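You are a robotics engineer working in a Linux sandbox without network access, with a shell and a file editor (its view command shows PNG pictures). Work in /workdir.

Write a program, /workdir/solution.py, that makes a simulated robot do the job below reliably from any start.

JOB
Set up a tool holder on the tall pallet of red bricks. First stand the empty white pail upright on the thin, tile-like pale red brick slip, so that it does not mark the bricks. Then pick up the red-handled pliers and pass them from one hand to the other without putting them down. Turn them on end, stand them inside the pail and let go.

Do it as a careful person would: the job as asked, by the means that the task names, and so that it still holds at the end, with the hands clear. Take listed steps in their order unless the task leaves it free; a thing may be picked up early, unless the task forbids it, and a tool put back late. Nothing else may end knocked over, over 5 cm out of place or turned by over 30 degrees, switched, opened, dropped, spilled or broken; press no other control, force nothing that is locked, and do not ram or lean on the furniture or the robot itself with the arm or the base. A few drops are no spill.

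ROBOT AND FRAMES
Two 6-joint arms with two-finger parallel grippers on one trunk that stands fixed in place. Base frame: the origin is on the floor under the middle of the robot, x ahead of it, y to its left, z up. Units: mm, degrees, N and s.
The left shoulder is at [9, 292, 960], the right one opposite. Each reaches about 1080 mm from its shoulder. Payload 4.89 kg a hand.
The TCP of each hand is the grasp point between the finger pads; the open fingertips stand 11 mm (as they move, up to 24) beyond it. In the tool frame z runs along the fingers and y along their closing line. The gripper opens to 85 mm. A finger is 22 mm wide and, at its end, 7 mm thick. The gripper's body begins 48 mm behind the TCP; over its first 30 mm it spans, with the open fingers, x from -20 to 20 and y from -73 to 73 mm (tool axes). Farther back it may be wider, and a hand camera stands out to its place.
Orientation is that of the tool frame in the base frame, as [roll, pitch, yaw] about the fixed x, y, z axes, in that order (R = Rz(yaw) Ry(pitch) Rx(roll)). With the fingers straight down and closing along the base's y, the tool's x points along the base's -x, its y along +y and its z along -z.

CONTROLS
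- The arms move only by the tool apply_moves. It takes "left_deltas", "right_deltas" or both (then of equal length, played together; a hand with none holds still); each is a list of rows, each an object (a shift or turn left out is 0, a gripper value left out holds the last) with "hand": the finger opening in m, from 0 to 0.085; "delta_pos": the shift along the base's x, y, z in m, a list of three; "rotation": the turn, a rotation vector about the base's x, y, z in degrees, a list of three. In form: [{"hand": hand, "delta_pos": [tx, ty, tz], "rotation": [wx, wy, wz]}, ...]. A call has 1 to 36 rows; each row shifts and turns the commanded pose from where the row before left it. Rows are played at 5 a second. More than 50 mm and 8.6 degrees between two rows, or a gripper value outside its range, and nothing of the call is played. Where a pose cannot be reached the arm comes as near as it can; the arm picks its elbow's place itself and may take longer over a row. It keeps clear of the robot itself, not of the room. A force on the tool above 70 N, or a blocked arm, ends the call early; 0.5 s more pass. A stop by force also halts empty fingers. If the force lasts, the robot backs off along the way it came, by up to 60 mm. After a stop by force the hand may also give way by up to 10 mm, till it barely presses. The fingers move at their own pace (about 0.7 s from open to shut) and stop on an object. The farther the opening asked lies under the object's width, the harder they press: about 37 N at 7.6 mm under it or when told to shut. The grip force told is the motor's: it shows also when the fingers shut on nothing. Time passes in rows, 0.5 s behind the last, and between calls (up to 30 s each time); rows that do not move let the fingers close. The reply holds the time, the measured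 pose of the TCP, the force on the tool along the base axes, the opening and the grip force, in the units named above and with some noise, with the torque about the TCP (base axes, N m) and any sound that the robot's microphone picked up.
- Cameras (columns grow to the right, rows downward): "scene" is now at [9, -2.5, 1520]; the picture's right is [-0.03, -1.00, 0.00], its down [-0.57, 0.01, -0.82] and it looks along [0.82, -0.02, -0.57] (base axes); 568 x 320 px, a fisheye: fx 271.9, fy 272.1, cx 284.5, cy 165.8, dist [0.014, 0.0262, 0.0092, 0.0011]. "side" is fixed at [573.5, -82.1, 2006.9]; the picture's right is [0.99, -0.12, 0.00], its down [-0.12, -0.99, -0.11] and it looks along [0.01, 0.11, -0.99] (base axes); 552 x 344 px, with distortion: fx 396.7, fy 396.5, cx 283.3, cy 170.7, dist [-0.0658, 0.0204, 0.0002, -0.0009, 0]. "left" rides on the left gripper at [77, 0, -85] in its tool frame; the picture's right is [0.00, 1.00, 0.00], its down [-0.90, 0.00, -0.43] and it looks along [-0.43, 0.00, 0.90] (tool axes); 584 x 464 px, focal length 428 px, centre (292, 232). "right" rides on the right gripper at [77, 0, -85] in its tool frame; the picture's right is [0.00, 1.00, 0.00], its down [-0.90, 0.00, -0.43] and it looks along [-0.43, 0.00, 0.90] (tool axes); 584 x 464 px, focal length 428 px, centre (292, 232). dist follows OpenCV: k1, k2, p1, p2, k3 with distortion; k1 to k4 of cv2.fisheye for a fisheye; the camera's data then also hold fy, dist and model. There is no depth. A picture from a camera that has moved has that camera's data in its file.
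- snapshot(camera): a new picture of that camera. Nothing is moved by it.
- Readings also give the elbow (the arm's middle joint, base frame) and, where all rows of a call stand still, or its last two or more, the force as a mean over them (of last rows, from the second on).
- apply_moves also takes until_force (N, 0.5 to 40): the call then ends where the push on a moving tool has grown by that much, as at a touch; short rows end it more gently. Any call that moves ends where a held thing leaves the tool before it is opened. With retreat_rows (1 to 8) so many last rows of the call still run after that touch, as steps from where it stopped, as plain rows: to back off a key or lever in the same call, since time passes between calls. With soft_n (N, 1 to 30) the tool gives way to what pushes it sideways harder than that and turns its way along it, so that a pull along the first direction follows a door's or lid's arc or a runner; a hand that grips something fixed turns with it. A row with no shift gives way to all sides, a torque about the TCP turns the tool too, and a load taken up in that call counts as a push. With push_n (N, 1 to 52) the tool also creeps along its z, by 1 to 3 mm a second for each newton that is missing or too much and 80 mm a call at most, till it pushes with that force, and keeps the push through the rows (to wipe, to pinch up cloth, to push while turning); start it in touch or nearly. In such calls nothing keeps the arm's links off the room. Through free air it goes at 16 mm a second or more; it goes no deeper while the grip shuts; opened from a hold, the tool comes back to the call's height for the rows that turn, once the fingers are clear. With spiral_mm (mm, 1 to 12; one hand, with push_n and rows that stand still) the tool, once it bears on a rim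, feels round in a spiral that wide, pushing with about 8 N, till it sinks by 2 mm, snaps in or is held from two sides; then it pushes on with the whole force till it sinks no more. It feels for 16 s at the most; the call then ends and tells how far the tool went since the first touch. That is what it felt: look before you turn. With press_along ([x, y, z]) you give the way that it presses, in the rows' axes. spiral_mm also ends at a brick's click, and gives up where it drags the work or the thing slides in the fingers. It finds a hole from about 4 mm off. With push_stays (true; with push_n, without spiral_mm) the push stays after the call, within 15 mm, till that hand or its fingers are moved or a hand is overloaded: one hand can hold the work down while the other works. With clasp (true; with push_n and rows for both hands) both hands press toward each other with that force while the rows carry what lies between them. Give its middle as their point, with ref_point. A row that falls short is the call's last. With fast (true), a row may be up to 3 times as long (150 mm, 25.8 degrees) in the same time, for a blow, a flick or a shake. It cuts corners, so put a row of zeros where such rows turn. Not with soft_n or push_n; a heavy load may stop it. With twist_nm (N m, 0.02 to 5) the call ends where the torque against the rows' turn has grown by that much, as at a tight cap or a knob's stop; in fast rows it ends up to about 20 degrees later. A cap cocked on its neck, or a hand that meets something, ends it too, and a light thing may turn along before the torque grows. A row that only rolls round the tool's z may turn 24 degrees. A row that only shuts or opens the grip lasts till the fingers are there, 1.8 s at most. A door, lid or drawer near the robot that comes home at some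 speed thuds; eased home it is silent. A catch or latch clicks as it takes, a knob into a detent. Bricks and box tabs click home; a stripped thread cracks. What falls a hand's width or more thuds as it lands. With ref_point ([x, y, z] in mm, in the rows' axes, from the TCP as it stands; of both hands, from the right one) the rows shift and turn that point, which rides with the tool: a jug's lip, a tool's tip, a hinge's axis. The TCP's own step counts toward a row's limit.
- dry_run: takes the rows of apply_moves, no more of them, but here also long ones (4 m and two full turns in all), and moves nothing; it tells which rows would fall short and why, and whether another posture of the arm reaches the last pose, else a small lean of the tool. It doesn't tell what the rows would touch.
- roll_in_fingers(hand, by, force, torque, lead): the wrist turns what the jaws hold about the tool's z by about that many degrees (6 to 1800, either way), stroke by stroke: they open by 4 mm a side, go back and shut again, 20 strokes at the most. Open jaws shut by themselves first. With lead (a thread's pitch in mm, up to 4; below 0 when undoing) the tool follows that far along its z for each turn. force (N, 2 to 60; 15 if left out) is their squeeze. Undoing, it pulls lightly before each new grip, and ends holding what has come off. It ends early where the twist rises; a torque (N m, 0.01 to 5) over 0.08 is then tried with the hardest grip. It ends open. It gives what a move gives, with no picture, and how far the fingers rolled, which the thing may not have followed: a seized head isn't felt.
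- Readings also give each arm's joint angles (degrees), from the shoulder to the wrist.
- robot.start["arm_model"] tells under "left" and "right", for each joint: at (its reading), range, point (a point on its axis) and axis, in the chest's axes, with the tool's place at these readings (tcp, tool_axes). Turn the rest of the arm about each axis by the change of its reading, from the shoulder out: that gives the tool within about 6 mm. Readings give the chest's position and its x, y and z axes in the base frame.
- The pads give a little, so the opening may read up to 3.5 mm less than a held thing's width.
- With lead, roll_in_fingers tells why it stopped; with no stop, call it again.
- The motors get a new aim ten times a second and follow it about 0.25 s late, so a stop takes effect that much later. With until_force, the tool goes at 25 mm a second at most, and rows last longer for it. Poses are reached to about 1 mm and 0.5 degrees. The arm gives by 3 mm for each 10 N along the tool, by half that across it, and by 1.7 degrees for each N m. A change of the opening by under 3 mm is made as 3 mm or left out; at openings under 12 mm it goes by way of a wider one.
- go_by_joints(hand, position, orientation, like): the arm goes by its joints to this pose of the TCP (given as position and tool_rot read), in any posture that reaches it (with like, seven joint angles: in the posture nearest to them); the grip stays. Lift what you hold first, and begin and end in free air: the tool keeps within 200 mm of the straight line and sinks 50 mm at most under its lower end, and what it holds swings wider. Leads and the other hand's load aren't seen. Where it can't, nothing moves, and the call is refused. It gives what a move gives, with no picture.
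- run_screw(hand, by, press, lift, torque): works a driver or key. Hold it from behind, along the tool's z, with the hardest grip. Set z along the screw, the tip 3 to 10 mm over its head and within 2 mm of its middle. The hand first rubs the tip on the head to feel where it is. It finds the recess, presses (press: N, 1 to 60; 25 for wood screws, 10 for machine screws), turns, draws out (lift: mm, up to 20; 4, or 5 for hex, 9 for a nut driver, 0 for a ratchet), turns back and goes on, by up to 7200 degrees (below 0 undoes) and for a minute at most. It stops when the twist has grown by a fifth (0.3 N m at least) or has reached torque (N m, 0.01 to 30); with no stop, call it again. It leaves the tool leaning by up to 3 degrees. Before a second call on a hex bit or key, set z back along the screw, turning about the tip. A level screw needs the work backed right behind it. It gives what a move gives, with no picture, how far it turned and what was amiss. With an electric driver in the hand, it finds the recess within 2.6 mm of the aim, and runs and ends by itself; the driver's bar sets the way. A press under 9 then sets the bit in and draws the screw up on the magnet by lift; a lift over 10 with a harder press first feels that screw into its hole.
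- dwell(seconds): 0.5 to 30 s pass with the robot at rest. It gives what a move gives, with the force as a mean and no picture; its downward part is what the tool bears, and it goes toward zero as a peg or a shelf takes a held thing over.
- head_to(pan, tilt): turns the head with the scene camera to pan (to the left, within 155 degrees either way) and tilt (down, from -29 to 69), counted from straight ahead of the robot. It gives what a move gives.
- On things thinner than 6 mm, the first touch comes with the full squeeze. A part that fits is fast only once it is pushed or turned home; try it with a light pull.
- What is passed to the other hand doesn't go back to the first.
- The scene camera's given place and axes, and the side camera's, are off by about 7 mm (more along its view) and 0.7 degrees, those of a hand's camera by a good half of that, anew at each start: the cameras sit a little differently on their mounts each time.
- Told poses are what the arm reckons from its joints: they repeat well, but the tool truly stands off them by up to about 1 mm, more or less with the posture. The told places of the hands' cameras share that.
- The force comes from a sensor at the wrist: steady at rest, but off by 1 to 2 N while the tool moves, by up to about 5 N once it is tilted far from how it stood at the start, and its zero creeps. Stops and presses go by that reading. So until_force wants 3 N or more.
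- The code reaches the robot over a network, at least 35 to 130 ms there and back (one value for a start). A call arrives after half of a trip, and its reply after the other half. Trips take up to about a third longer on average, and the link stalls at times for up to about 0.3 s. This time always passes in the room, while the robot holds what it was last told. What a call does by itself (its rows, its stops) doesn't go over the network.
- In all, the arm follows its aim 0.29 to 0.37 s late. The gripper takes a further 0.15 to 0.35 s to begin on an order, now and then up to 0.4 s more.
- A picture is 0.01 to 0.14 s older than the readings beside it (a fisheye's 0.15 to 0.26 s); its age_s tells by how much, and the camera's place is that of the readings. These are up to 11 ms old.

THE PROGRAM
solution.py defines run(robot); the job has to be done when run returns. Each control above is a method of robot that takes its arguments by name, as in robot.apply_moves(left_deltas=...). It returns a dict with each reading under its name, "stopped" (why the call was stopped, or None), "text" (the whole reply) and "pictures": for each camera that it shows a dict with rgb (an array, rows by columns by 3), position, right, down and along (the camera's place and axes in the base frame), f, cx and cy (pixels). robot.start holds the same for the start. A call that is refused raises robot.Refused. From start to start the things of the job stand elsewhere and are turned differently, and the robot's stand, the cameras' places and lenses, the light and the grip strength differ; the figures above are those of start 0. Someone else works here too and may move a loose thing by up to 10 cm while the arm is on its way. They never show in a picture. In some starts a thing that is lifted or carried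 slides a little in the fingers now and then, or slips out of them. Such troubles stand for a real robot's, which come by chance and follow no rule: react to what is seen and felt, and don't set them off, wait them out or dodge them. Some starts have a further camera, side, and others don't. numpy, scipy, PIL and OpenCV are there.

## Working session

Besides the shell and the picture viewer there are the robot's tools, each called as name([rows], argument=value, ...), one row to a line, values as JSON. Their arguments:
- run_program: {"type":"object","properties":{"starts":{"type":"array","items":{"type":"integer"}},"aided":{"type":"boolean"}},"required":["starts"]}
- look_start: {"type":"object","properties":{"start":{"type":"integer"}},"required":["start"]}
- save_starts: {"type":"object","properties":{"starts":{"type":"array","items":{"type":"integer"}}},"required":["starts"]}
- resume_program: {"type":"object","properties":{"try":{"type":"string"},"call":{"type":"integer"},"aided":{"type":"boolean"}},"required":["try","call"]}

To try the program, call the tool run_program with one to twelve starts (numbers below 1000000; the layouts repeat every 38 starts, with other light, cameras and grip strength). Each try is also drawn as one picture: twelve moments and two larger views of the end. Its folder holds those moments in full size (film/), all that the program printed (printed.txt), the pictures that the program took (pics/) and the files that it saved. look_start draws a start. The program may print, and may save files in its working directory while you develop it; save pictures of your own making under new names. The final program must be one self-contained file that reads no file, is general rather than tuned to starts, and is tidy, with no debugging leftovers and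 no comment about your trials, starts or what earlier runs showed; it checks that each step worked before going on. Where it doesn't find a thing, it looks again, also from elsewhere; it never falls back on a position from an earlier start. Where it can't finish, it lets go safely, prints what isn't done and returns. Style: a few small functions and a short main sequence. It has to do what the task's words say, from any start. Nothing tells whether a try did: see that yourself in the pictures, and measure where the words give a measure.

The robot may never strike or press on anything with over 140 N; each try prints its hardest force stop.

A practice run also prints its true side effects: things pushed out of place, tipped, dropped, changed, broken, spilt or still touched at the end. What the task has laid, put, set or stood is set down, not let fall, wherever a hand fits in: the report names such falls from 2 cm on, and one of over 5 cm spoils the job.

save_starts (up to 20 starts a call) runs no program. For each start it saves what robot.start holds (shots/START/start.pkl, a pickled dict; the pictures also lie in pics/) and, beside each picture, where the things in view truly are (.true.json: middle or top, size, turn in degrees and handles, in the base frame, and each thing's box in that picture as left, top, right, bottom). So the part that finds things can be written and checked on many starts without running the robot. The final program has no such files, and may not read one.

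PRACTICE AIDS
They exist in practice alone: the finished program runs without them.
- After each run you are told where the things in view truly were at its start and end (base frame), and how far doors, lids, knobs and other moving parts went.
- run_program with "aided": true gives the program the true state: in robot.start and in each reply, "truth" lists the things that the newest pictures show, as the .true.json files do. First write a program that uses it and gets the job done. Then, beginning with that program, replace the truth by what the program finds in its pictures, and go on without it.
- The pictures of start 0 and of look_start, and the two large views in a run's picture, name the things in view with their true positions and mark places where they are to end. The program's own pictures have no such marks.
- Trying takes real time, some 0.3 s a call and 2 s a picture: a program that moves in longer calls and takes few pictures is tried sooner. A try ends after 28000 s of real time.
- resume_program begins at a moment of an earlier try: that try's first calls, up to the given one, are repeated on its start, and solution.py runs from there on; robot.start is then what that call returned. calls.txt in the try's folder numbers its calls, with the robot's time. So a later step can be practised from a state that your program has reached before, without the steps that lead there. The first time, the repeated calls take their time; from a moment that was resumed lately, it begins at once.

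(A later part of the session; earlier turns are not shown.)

View /workdir/runs/004_start0/film.png

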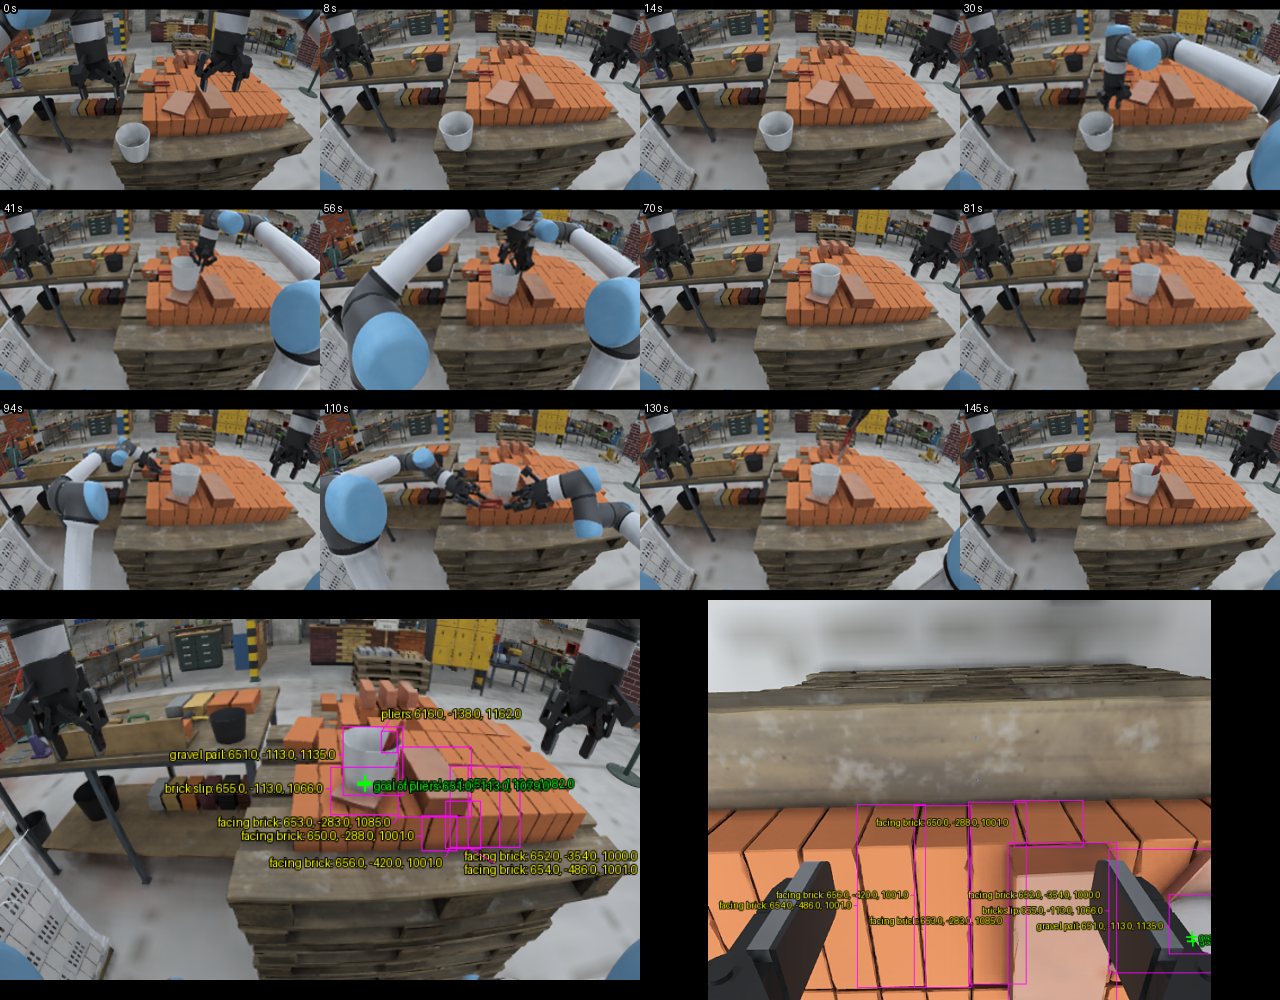

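```bash
cd /workdir/dev; cat build.sh; cat p0_head.py; cat p1_see.py
```

```text
#!/bin/bash
cd /workdir/dev
if [ "$1" = final ]; then cat p0_head.py p1_see.py p2_move.py p3_job.py > ../solution.py; else cat p0_head.py p1_see.py p2_move.py p3_job.py p9_dev.py > ../solution.py; fi
python3 -m py_compile ../solution.py && wc -l ../solution.py
"""Stand the white pail on the brick slip, pass the pliers from hand to hand and stand them in the pail.

Lengths are in mm and angles in degrees. A pose is a 4 x 4 matrix in the base frame. The slip's frame
lies in the middle of its top, the pail's in the middle of its rim, and the pliers' in their middle,
with x toward the jaws and z out of the flat side.
"""
from itertools import product

import cv2
import numpy as np
from numpy.linalg import inv, norm
from scipy import ndimage
from scipy.optimize import least_squares, minimize
from scipy.spatial.transform import Rotation

X, Y, Z = np.eye(3)

SLIP_HALF, SLIP_THICK = np.array([100.0, 56.0]), 18.0
RIM_RADIUS, PAIL_HEIGHT, PAIL_DEPTH, PAIL_TAPER = 68.0, 120.0, 116.0, 6.0
PLIERS_HALF, PLIERS_THICK, PIVOT = 86.0, 16.0, 45.0
# Stations of one handle: along the pliers, off their middle line, radius.
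HANDLE = np.array([[-80, 21.2, 6.1], [-60, 21.7, 6.5], [-40, 21.0, 6.8], [-20, 18.8, 6.8],
                   [0, 15.7, 7.2], [8, 14.4, 8.0], [9.5, 14.0, 7.6]])

LOOSE_BRICK, BRICK_ON_EDGE = 58.0, 112.0

UPPER_ARM, FOREARM, WRIST_OFFSET, WRIST_LINK, HAND_LENGTH, MAST_RADIUS = 425.0, 392.0, 134.0, 100.0, 242.1, 90.0

PAIL_OPENING, PLIERS_OPENING, PAIL_LIFT, STANDING_LEAN = 40.0, 80.0, 40.0, 14.0

# The space that is searched, as its lowest and its highest corner.
AREA = np.array([[260.0, -600.0, 880.0], [1160.0, 600.0, 1260.0]])


class Trouble(Exception):
    """A step did not work out."""


# ---------------------------------------------------------------- geometry

def shift(offset):
    pose = np.eye(4)
    pose[:3, 3] = offset
    return pose


def spin(axis, angle):
    pose = np.eye(4)
    pose[:3, :3] = cv2.Rodrigues(np.asarray(axis, float) * np.radians(angle))[0]
    return pose


def apply(pose, points):
    return np.asarray(points, float) @ pose[:3, :3].T + pose[:3, 3]


def spot(pose):
    return pose[:3, 3]


def heading(pose):
    return np.degrees(np.arctan2(pose[1, 0], pose[0, 0]))


def turn_between(a, b):
    """Rotation vector in the base frame that takes pose a to pose b."""
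    return Rotation.from_matrix(b[:3, :3] @ a[:3, :3].T).as_rotvec(degrees=True)


def circle(count):
    angles = np.linspace(0, 2 * np.pi, count, endpoint=False)
    return np.column_stack([np.cos(angles), np.sin(angles), np.zeros(count)])


def level_grid(low, high, cell, height):
    x, y = np.meshgrid(np.arange(low[0], high[0], cell), np.arange(low[1], high[1], cell), indexing="ij")
    return np.stack([x, y, np.full_like(x, height)], -1)


def in_area(point):
    return bool(np.all(point > AREA[0]) and np.all(point < AREA[1]))


# ---------------------------------------------------------------- seeing

class View:
    """A picture with its camera; mount is a correction of the camera's place in its own axes."""

    def __init__(self, picture, mount=(0, 0, 0)):
        self.rgb = cv2.GaussianBlur(np.asarray(picture["rgb"], np.float32), (0, 0), 0.7)
        self.axes = np.array([picture["right"], picture["down"], picture["along"]], float)
        self.eye = np.asarray(picture["position"], float) + np.asarray(mount) @ self.axes
        self.focal = np.array([picture["f"], picture.get("fy", picture["f"])])
        self.centre = np.array([picture["cx"], picture["cy"]])
        self.fisheye = picture["dist"] if picture.get("model") == "fisheye" else None

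    def stretch(self, angle):
        return 1 + sum(k * angle ** (2 * i + 2) for i, k in enumerate(self.fisheye))

    def pixels(self, points):
        local = (points - self.eye) @ self.axes.T
        flat = local[..., :2] / np.maximum(local[..., 2:], 1e-3)
        if self.fisheye is not None:
            radius = norm(flat, axis=-1, keepdims=True) + 1e-9
            flat = flat * np.arctan(radius) * self.stretch(np.arctan(radius)) / radius
        return flat * self.focal + self.centre

    def rays(self, pixels):
        flat = (pixels - self.centre) / self.focal
        if self.fisheye is not None:
            angle = radius = norm(flat, axis=-1, keepdims=True) + 1e-9
            for _ in range(5):
                angle = radius / self.stretch(angle)
            flat = flat * np.tan(angle) / radius
        rays = flat @ self.axes[:2] + self.axes[2]
        return rays / norm(rays, axis=-1, keepdims=True)

    def at_height(self, points, height):
        """Slides points along their lines of sight to the given height."""
        sight = points - self.eye
        return self.eye + sight * (height - self.eye[2]) / np.minimum(sight[..., 2:], -1e-6)

    def colours(self, points):
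        """Red, green and blue where the points show; zero outside the picture."""
        pixels = np.clip(self.pixels(points), -9, 9999).astype(np.float32).reshape(len(points), -1, 2)
        found = cv2.remap(self.rgb, pixels, None, cv2.INTER_LINEAR)
        return np.moveaxis(found.reshape(points.shape), -1, 0)


def redness(red, green, blue):
    return np.log((red + 8) * (blue + 8) / (green + 8) ** 2)


def paleness(red, green, blue):
    return np.minimum(blue, 5 * (red - green))


def whiteness(red, green, blue):
    return (blue > 60) & (red < 1.45 * blue) & (abs(red - green) < 0.14 * green)


def mount_error(view, tool, opening):
    """How far a hand's camera is off its told place, from the light sides of the two finger pads."""
    inner, outer, back, tip = opening / 2 + 1.3, opening / 2 + 6.4, -26.5, 7.0
    along, across = np.linspace(back + 1, tip - 1, 12), np.linspace(inner + 0.8, outer - 0.8, 4)
    edges = np.array([(inner, z, 0.5, 0) for z in along] + [(outer, z, -0.5, 0) for z in along[:8]]
                     + [(y, back, 0, 0.5) for y in across] + [(y, tip, 0, -1) for y in across])
    edges = np.vstack([edges, edges * [-1, 1, -1, 1]])
    sides = [apply(tool, np.insert(edges[:, :2] + way * edges[:, 2:], 0, 11, 1)) for way in (1, -1)]

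    def mismatch(errors):
        errors = np.reshape(errors, (-1, 1, 3)) @ view.axes
        light, dark = (np.log(view.colours(side - errors).mean(0) + 10) for side in sides)
        return -np.tanh(np.where(edges[:, 3] != 0, abs(light - dark), light - dark) / 0.4).mean(1)

    grid = np.array(list(product(np.arange(-9, 9.1, 0.7), np.arange(-9, 9.1, 0.7), np.arange(-16, 16.1, 1))))
    first = grid[np.argmin(mismatch(grid))]
    best = minimize(lambda error: mismatch(error)[0], first, method="Nelder-Mead",
                    options={"initial_simplex": first + 0.5 * np.eye(4, 3), "xatol": 0.03})
    return best.x if best.fun < -0.5 else np.zeros(3)


def fit_slip(view, guess, share=0.6, loose=60.0):
    """The slip's pose from its edges near a guess, if that share of them shows."""
    steps = np.linspace(-0.92, 0.92, 20)
    marks = np.array([(s, t, 0) for s in (-1, 1) for t in steps[::2] + 0.05]
                     + [(t, s, 0) for s in (-1, 1) for t in steps])
    normals = np.trunc(marks)
    marks = marks * [*SLIP_HALF, 0]
    pose, gap = guess, max(3, round(norm(spot(guess) - view.eye) / view.focal[0] * 3))
    for reach in (10, 4):
        offsets = np.arange(-reach - gap / 2, reach + gap / 2, 0.5)
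        points = apply(pose, marks[:, None] + normals[:, None] * offsets[:, None])
        colours = view.colours(points)
        blue = np.log(colours[2] + 10)
        inside = paleness(*colours)[:, :-2 * gap] > 0.9 * colours[2][:, :-2 * gap]
        drop = (blue[:, :-2 * gap] - blue[:, 2 * gap:]) * (inside & (colours[0][:, 2 * gap:] > 45))
        strong = np.clip(drop - 0.7 * drop.max(1, keepdims=True), 1e-9, None)
        clear = drop.max(1) > 0.2
        if clear.mean() < share:
            return None
        edges = ((points[:, gap:-gap] * strong[..., None]).sum(1) / strong.sum(1, keepdims=True))[clear]

        def misses(v):
            local = apply(inv(shift(v[:3]) @ spin(Z, v[3])), view.at_height(edges, v[2]))
            return np.append(((local - marks[clear]) * normals[clear]).sum(1), (v[2] - guess[2, 3]) / loose)

        fit = least_squares(misses, [*spot(pose), heading(pose)], loss="cauchy")
        pose = shift(fit.x[:3]) @ spin(Z, fit.x[3])
    good = normals[clear][abs(fit.fun[:-1]) < 0.6 * gap]
    return pose if len(good) >= share * len(marks) and abs(good).sum(0)[:2].min() >= 4 else None


def find_slip(view):
    """Looks for a pale red oblong of the slip's proportions."""
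    cell, height = 2.0, AREA[:, 2].mean()
    grid = level_grid(*AREA, cell, height)
    pale = paleness(*view.colours(grid))
    guesses = []
    for level in np.geomspace(65, 215, 18):
        mask = cv2.morphologyEx(np.uint8(pale > level), cv2.MORPH_OPEN, np.ones((5, 5), np.uint8))
        for outline in cv2.findContours(mask, cv2.RETR_EXTERNAL, cv2.CHAIN_APPROX_SIMPLE)[0]:
            corners = cv2.boxPoints(cv2.minAreaRect(outline))[:, ::-1] * cell + AREA[0, :2]
            short, long = sorted(np.diff(corners[:3], axis=0), key=norm)
            if norm(short) < 60:
                continue
            fill = cv2.contourArea(outline) * cell ** 2 / (norm(short) * norm(long))
            off = abs(np.log(norm(long) / norm(short) * SLIP_HALF[1] / SLIP_HALF[0]))
            scale = np.sqrt(4 * SLIP_HALF.prod() / (norm(short) + cell) / (norm(long) + cell))
            middle = view.eye + (np.append(corners.mean(0), height) - view.eye) * scale
            if fill > 0.85 and off < 0.09 and in_area(middle):
                guesses.append((off - fill, shift(middle) @ spin(Z, np.degrees(np.arctan2(long[1], long[0])))))
    fits = (fit_slip(view, guess) for _, guess in sorted(guesses, key=lambda g: g[0])[:4])
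    return next((fit for fit in fits if fit is not None), None)


def fit_pail(view, guess, share=0.55, loose=60.0):
    """The upright pail's pose from the bright line of its rim near a guess, if that share of it shows."""
    spokes, middle = circle(120), spot(guess)
    gap = max(10, round(norm(middle - view.eye) / view.focal[0] * 7))
    for reach in (8, 3):
        radii = RIM_RADIUS + np.arange(-reach - gap / 4, reach + gap / 4, 0.25)
        points = middle + spokes[:, None] * radii[:, None]
        colours = view.colours(points)
        light = np.log(colours.min(0) + 10)
        inner, outer = light[:, gap:-gap] - light[:, :-2 * gap], light[:, gap:-gap] - light[:, 2 * gap:]
        ridge = np.minimum(inner, outer) + 0.15 * np.minimum(inner + outer, 0.6)
        ridge *= whiteness(*colours)[:, gap:-gap]
        clear = ridge.max(1) > 0.05
        if clear.mean() < share:
            return None
        rim = points[np.arange(len(spokes)), gap + ridge.argmax(1)][clear]

        def misses(v):
            return np.append(norm(view.at_height(rim, v[2]) - v, axis=1) - RIM_RADIUS, (v[2] - guess[2, 3]) / loose)

        fit = least_squares(misses, middle, loss="cauchy")
        middle = fit.x
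    return shift(middle) if (abs(fit.fun[:-1]) < 0.13 * gap).sum() >= share * len(spokes) else None


def find_pail(view, near=None, share=0.55):
    """Looks for a ring of the rim's size with a white inside, anywhere or close to a pose."""
    low, high = AREA + [[0, 0, PAIL_HEIGHT], [0, 0, 0]] if near is None else spot(near) + np.outer([-1, 1], [200, 200, 25])
    cell, guesses = 2.5, []
    across, along = np.meshgrid(*[np.arange(-30, 31.0)] * 2)
    radius = np.hypot(along, across) + 1e-9
    ring = np.exp(-(radius - RIM_RADIUS / cell) ** 2)
    ring, disc = ring / ring.sum() / radius ** 2, (radius < 24) / (radius < 24).sum()
    height = low[2]
    while height < min(high[2], view.eye[2] - 50):
        grid = level_grid(low, high, cell, height)
        colours = view.colours(grid)
        u, v = np.gradient(np.log(colours.min(0) + 10))
        strength = u * u + v * v + 0.02 ** 2
        score = (cv2.filter2D((u * u - v * v) / strength, -1, ring * (along ** 2 - across ** 2))
                 + cv2.filter2D(2 * u * v / strength, -1, ring * 2 * along * across))
        score *= cv2.filter2D(np.float32(whiteness(*colours)), -1, disc)
        guesses.append((score.max(), shift(grid.reshape(-1, 3)[score.argmax()])))
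        height += 0.035 * (view.eye[2] - height)
    fits = (fit_pail(view, guess, share) for _, guess in sorted(guesses, key=lambda g: -g[0])[:3])
    return next((fit for fit in fits if fit is not None), None)


def handle_balls(spread=0.0):
    """Middles and radii of a chain of balls that fills both handles, each swung out by spread."""
    x = np.linspace(HANDLE[0, 0], HANDLE[-1, 0], 46)
    one = np.column_stack([x, np.interp(x, HANDLE[:, 0], HANDLE[:, 1]), 0 * x])
    one = apply(shift(PIVOT * X) @ spin(Z, -spread) @ shift(-PIVOT * X), one)
    return np.vstack([one, one * [1, -1, 1]]), np.tile(np.interp(x, HANDLE[:, 0], HANDLE[:, 2]), 2)


def red_mask(view):
    return np.uint8(redness(*np.moveaxis(view.rgb, -1, 0)) > 0.42)


def red_outline(view, near):
    """Lines of sight to the outline of what is red around a pose, leaving out the picture's border."""
    mask = cv2.morphologyEx(red_mask(view), cv2.MORPH_OPEN, np.ones((3, 3), np.uint8))
    rows, columns = np.nonzero(mask != cv2.erode(mask, None))
    inner_rows, inner_columns = np.nonzero(mask != cv2.dilate(mask, None))
    rays = view.rays(np.column_stack([np.append(columns, inner_columns), np.append(rows, inner_rows)]))
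    rays = rays[norm(np.cross(rays, apply(near, -35 * X) - view.eye), axis=1) < 85]
    return rays[::len(rays) // 400 + 1]


def fit_pliers(views, guess, loose, share=0.6):
    """The pliers' pose and its misfit from the handles' outline.

    loose tells how far they may be off the guess: along and about their x, y and z, and in spread.
    """
    outlines = [(view, red_outline(view, guess)) for view in views]
    if sum(len(rays) for _, rays in outlines) < 30:
        return None, np.inf

    def moved(v):
        return guess @ shift(v[:3]) @ spin(v[3:6], 1)

    def misses(v):
        middles, radii = handle_balls(v[6])
        gaps = []
        for view, rays in outlines:
            sight = apply(moved(v), middles) - view.eye
            gaps.append((np.sqrt(np.maximum((sight ** 2).sum(1) - (rays @ sight.T) ** 2, 0)) - radii).min(1))
        return np.concatenate(gaps + [3 * v / loose])

    fit = least_squares(misses, np.zeros(7), loss="soft_l1", f_scale=3, x_scale=loose, max_nfev=25)
    fit = least_squares(misses, fit.x, loss="cauchy", x_scale=loose, max_nfev=25)
    pose, misfit = moved(fit.x), np.minimum(abs(fit.fun[:-7]), 4).mean()
    middles = apply(pose, handle_balls(fit.x[6])[0])
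    covered = max((redness(*view.colours(middles)) > 0.42).mean() for view in views)
    return (pose, misfit) if covered >= share and misfit < 1.5 else (None, np.inf)


def red_patches(view, height):
    """Points, at the given height, of each red patch that could be the two handles."""
    grid = level_grid(*AREA, 2.0, height)
    red = ndimage.binary_opening(redness(*view.colours(grid)) > 0.42)
    labels, count = ndimage.label(ndimage.binary_dilation(red, iterations=9))
    patches = [grid[red & (labels == label + 1)] for label in range(count)]
    return [patch for patch in patches if 150 < len(patch) < 2500]


def find_pliers(view, heights):
    """Looks for the pliers lying at about one of the heights: two red handles with bare steel beyond them."""
    fits = []
    for height in heights:
        for patch in red_patches(view, height):
            axis = np.linalg.eigh(np.cov(patch[:, :2].T))[1][:, 1]
            for way in (0, 180):
                guess = shift(patch.mean(0)) @ spin(Z, np.degrees(np.arctan2(axis[1], axis[0])) + way) @ shift(33 * X)
                pose, misfit = fit_pliers([view], guess, np.array([30, 30, 30, 1, 2, 30, 1.0]), 0.8)
                if pose is not None and in_area(spot(pose)):
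                    red, _, blue = view.colours(apply(pose, np.outer(np.arange(35, 66, 5), X)))
                    fits.append((misfit - np.mean(blue > 0.7 * red), pose))
    return min(fits, key=lambda fit: fit[0])[1] if fits else None
```

```bash
cd /workdir/dev; cat p2_move.py
```

```text
# ---------------------------------------------------------------- moving

def gap_between(a, b):
    """Least gap between two sets of balls, each a row of x, y, z and radius."""
    return (norm(a[:, None, :3] - b[:, :3], axis=2) - a[:, None, 3] - b[:, 3]).min()


def carried(pose, balls):
    return np.column_stack([apply(pose, balls[:, :3]), balls[:, 3]])


def tip_length(opening):
    """How far the fingertips stand beyond the TCP; they swing on an arc."""
    return np.sqrt(57.2 ** 2 - (opening / 2 - 5) ** 2) - 32.2


def hand_balls(opening):
    """The hand in its tool frame; the first four balls are the finger pads."""
    side, tip = opening / 2, tip_length(opening)
    fingers = [(0, s * (side + out), z, r) for out, z, r in ((4, tip - 9, 9), (6, tip - 27, 11), (14, tip - 46, 16))
               for s in (1, -1)]
    links = [(0, s * (30 + side / 2), -60, 22) for s in (1, -1)]
    return np.array(fingers + links + [(0, 0, -80, 32), (0, 0, -115, 42), (0, 0, -155, 42), (0, 0, -200, 44),
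                                       (0, 0, -250, 52), (77, 0, -88, 30), (48, 0, -105, 24)], float)


class Room:
    """What the arms have to keep off: a map of heights with its distance field, and the pail."""
    CELL = 10.0

    def __init__(self):
        self.grid = level_grid(*AREA, self.CELL, 0.0)
        self.pail = None
        self.set_heights(np.full(self.grid.shape[:2], AREA[1, 2] - PAIL_HEIGHT))

    def set_heights(self, heights):
        self.heights = heights
        levels = np.arange(AREA[0, 2], AREA[1, 2] + 200, self.CELL)
        self.field = ndimage.distance_transform_edt(levels > heights[..., None], self.CELL) - self.CELL / 2

    def chart(self, view, slip, deck):
        """Marks the bricks, where the picture is red both at their top and at their foot, and pale ones on them."""
        top = slip[2, 3] - SLIP_THICK
        red, green, blue = np.stack([view.colours(self.grid + z * Z) for z in (deck + 10, top, top + LOOSE_BRICK)], 1)
        slip_red, slip_green, slip_blue = np.median(view.colours(apply(slip, circle(40) * 35)), axis=1)
        reddish = red - green > min(36, 0.7 * (slip_red - slip_green))
        bricks = ndimage.binary_opening(ndimage.binary_closing(reddish[0] & reddish[1], iterations=2), iterations=2)
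        on_slip = np.all(abs(apply(inv(slip), view.at_height(self.grid + (top + LOOSE_BRICK) * Z, slip[2, 3]))[..., :2])
                         < SLIP_HALF + 35, -1)
        loose = ndimage.binary_opening(bricks & reddish[2] & (blue[2] > 0.82 * slip_blue) & ~on_slip, iterations=2)
        heights = np.where(bricks, top, deck)
        heights[np.all(abs(apply(inv(slip), self.grid)[..., :2]) < SLIP_HALF, -1)] = slip[2, 3]
        heights[ndimage.binary_dilation(loose)] = top + LOOSE_BRICK
        self.set_heights(heights)

    def height_at(self, points):
        cells = (points[:, :2] - AREA[0, :2]).T / self.CELL
        return ndimage.map_coordinates(self.heights, cells, order=0, mode="nearest")

    def clearance(self, balls, with_pail=True):
        points = balls[:, :3]
        gaps = ndimage.map_coordinates(self.field, (points - AREA[0]).T / self.CELL, order=1, mode="nearest")
        gaps = np.hypot(gaps, np.maximum(AREA[0, 0] - points[:, 0], 0))
        gaps = np.minimum(gaps, norm(points[:, :2], axis=1) - MAST_RADIUS)
        if with_pail and self.pail is not None:
            local = points - spot(self.pail)
            outside = np.maximum([norm(local[:, :2], axis=1) - RIM_RADIUS - 4, local[:, 2]], 0)
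            gaps = np.minimum(gaps, norm(outside, axis=0))
        return (gaps - balls[:, 3]).min()


class Arm:
    """One arm with its hand and camera. load is what it carries, as balls in the tool frame."""

    def __init__(self, job, side):
        self.job, self.side, self.sign = job, side, 1 if side == "left" else -1
        start = job.robot.start
        model = start["arm_model"][side]
        self.base = np.add(model["point"][0], start["chest position"])
        self.limits = np.delete(np.array(model["range"], float), 2, 0) + [6, -6]
        self.limits[2, 0], self.limits[4] = 14, (20, 160)
        self.load, self.grip = None, None
        self.rest = shift([380, 400 * self.sign, 1330]) @ spin(Y, 180)
        picture = start["pictures"].get(side) or job.robot.snapshot(camera=side)["pictures"][side]
        self.mount = mount_error(View(picture), self.pose, self.opening)

    @property
    def other(self):
        return next(arm for arm in self.job.arms if arm is not self)

    @property
    def pose(self):
        pose = shift(self.job.reading[self.side + "_position"])
        pose[:3, :3] = Rotation.from_euler("xyz", self.job.reading[self.side + "_tool_rot"], degrees=True).as_matrix()
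        return pose

    @property
    def joints(self):
        return np.delete(self.job.reading[self.side + "_joint angles"], 2)

    @property
    def opening(self):
        return self.job.reading[self.side + "_grip_width"]

    def view(self):
        return View(self.job.call("snapshot", camera=self.side)["pictures"][self.side], self.mount)

    def solve(self, pose):
        """Joint angles for a pose, elbow up and clear of the limits and singular postures; None if there are none."""
        along = pose[:3, 2]
        wrist = spot(pose) - HAND_LENGTH * along - self.base
        if norm(wrist[:2]) < 2 * WRIST_OFFSET:
            return None
        bearing = np.arctan2(wrist[1], wrist[0]) + self.sign * np.arcsin(WRIST_OFFSET / norm(wrist[:2]))
        plane = spin(Z, np.degrees(bearing))[:3, :3]
        along, wrist, up = along @ plane, wrist @ plane, pose[:3, 0] @ plane
        pitch = np.arctan2(-along[0], -along[2])
        link = np.array([np.cos(pitch), 0, -np.sin(pitch)])
        out, _, rise = wrist - WRIST_LINK * link
        bend = (out ** 2 + rise ** 2 - UPPER_ARM ** 2 - FOREARM ** 2) / (2 * UPPER_ARM * FOREARM)
        if abs(bend) > 1:
            return None
        elbow = np.arccos(bend)
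        shoulder = np.arctan2(out, rise) - np.arctan2(FOREARM * np.sin(elbow), UPPER_ARM + FOREARM * bend)
        roll = np.arctan2(self.sign * np.cross(link, up) @ along, -link @ up)
        joints = np.degrees([-self.sign * bearing, shoulder, elbow, shoulder + elbow - pitch,
                             np.arccos(np.clip(-self.sign * along[1], -1, 1)), roll])
        return joints if np.all((joints > self.limits[:, 0]) & (joints < self.limits[:, 1])) else None

    def shape(self, joints, opening=85.0):
        """The tool's pose at these joint angles, and the hand and the links as balls."""
        side = -self.sign * Y
        upper = shift(self.base) @ spin(Z, -self.sign * joints[0]) @ spin(Y, joints[1])
        fore = upper @ shift(UPPER_ARM * Z) @ spin(Y, joints[2])
        wrist = fore @ shift(FOREARM * Z + WRIST_OFFSET * side) @ spin(Y, -joints[3])
        pose = (wrist @ shift(WRIST_LINK * X) @ spin(self.sign * X, joints[4] - 90) @ spin(Y, 180)
                @ shift(HAND_LENGTH * Z) @ spin(-self.sign * Z, joints[5]))
        links = [carried(upper, np.array([(*(138 * side + z * Z), 62) for z in np.linspace(120, UPPER_ARM, 5)])),
                 carried(fore, np.array([(0, 0, z, r) for z, r in zip(np.linspace(0, FOREARM, 7), (66, 52, 46, 46, 46, 48, 56))])),
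                 carried(wrist, np.array([(0, 0, 0, 56), (*(-65 * side), 48), (50, 0, 0, 46), (WRIST_LINK, 0, 0, 54)]))]
        return pose, np.vstack([carried(pose, hand_balls(opening))] + links)

    def strain(self, poses, opening=85.0, pads=True, with_pail=True):
        """How awkward the worst of the poses is: infinite where one is out of reach or too near something."""
        postures = [self.solve(pose) for pose in poses]
        if any(joints is None for joints in postures):
            return np.inf
        gap = min(self.job.room.clearance(self.shape(joints, opening)[1][0 if pads else 6:], with_pail)
                  for joints in postures)
        slack = np.minimum(postures - self.limits[:, 0], self.limits[:, 1] - postures).min()
        return np.inf if gap < 4 else max(35 - gap, 0) + max(15 - slack, 0)

    def play(self, poses, **options):
        """Goes through the poses, a row each; tells whether the move was stopped early."""
        rows = [{"delta_pos": ((spot(b) - spot(a)) / 1000).tolist(), "rotation": turn_between(a, b).tolist()}
                for a, b in zip([self.pose] + poses, poses)]
        return any(self.job.call("apply_moves", **{self.side + "_deltas": rows[i:i + 36]}, **options)["stopped"]
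                   for i in range(0, len(rows), 36))

    def line_to(self, goal, step):
        start = self.pose
        way, turn = spot(goal) - spot(start), turn_between(start, goal)
        count = int(max(norm(way) / step, norm(turn) / 5)) + 1
        return [shift(spot(start) + way * t) @ spin(turn, t) @ shift(-spot(start)) @ start
                for t in np.linspace(0, 1, count + 1)[1:]]

    def slide(self, goal, step=25.0):
        if self.play(self.line_to(goal, step)):
            raise Trouble(f"the {self.side} hand was stopped on its way")

    def feel(self, goal, force=4.0):
        """Goes slowly toward the goal; tells how far short of it a touch ended the move."""
        touched = self.play(self.line_to(goal, 5.0), until_force=force)
        return norm(spot(goal) - spot(self.pose)) if touched else 0.0

    def set_opening(self, opening):
        self.job.call("apply_moves", **{self.side + "_deltas": [{"hand": opening / 1000}]})

    def gap_along(self, postures):
        others = self.other.shape(self.other.joints, self.other.opening)[1]
        gaps = []
        for joints in postures:
            pose, balls = self.shape(joints, self.opening)
            balls = balls if self.load is None else np.vstack([balls, carried(pose, self.load)])
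            gaps.append(min(self.job.room.clearance(balls), gap_between(balls, others)))
        return np.array(gaps)

    def route(self, stops):
        """Postures, a row apart, on straight lines in joint space through the stops."""
        postures, pace = [], 1.0 if self.load is None else 0.7
        for a, b in zip(stops, stops[1:]):
            poses = [self.shape(joints)[0] for joints in np.linspace(a, b, 9)]
            rows = max(max(norm(spot(p) - spot(q)) / 42, norm(turn_between(p, q)) / 7.5) for p, q in zip(poses, poses[1:]))
            postures += list(np.linspace(a, b, int(8 * rows / pace) + 2)[1:])
        return postures

    def travel(self, goal):
        """Goes to a pose through free air, in an arch where the direct way is too close to something."""
        start, end = self.joints, self.solve(goal)
        if end is None:
            raise Trouble(f"the {self.side} hand cannot reach its goal")
        wanted = min(20, *(self.gap_along([start, end]) - 3))
        raises = [angle * np.array([0, -1, 0, -1, 0, 0]) for angle in (0, 5, 10, 16, 24)]
        ways = [[start, start + a, end + b, end] for a, b in sorted(product(raises, raises), key=lambda r: -sum(r)[1])]
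        for stops in ways + [[start, start + a, self.solve(self.rest), end + a, end] for a in raises]:
            postures = self.route([stop for stop, last in zip(stops, [None] + stops) if not np.array_equal(stop, last)])
            if self.gap_along(postures or [end]).min() >= wanted:
                if self.play([self.shape(joints)[0] for joints in postures[:-1]] + [goal]):
                    raise Trouble(f"the {self.side} hand was stopped on its way")
                return
        raise Trouble(f"the {self.side} hand has no free way to its goal")

    def park(self):
        if norm(spot(self.pose) - spot(self.rest)) > 20:
            self.travel(self.rest)


def backed(pose, distance):
    return pose @ shift(-distance * Z)


def lifted(pose, distance):
    return shift(distance * Z) @ pose


def cheapest(options, what):
    """The option with the least cost; each is a tuple that begins with its cost."""
    best = min(options, key=lambda option: option[0], default=(np.inf,))
    if not np.isfinite(best[0]):
        raise Trouble(f"there is no way to {what}")
    return best[1:]
```

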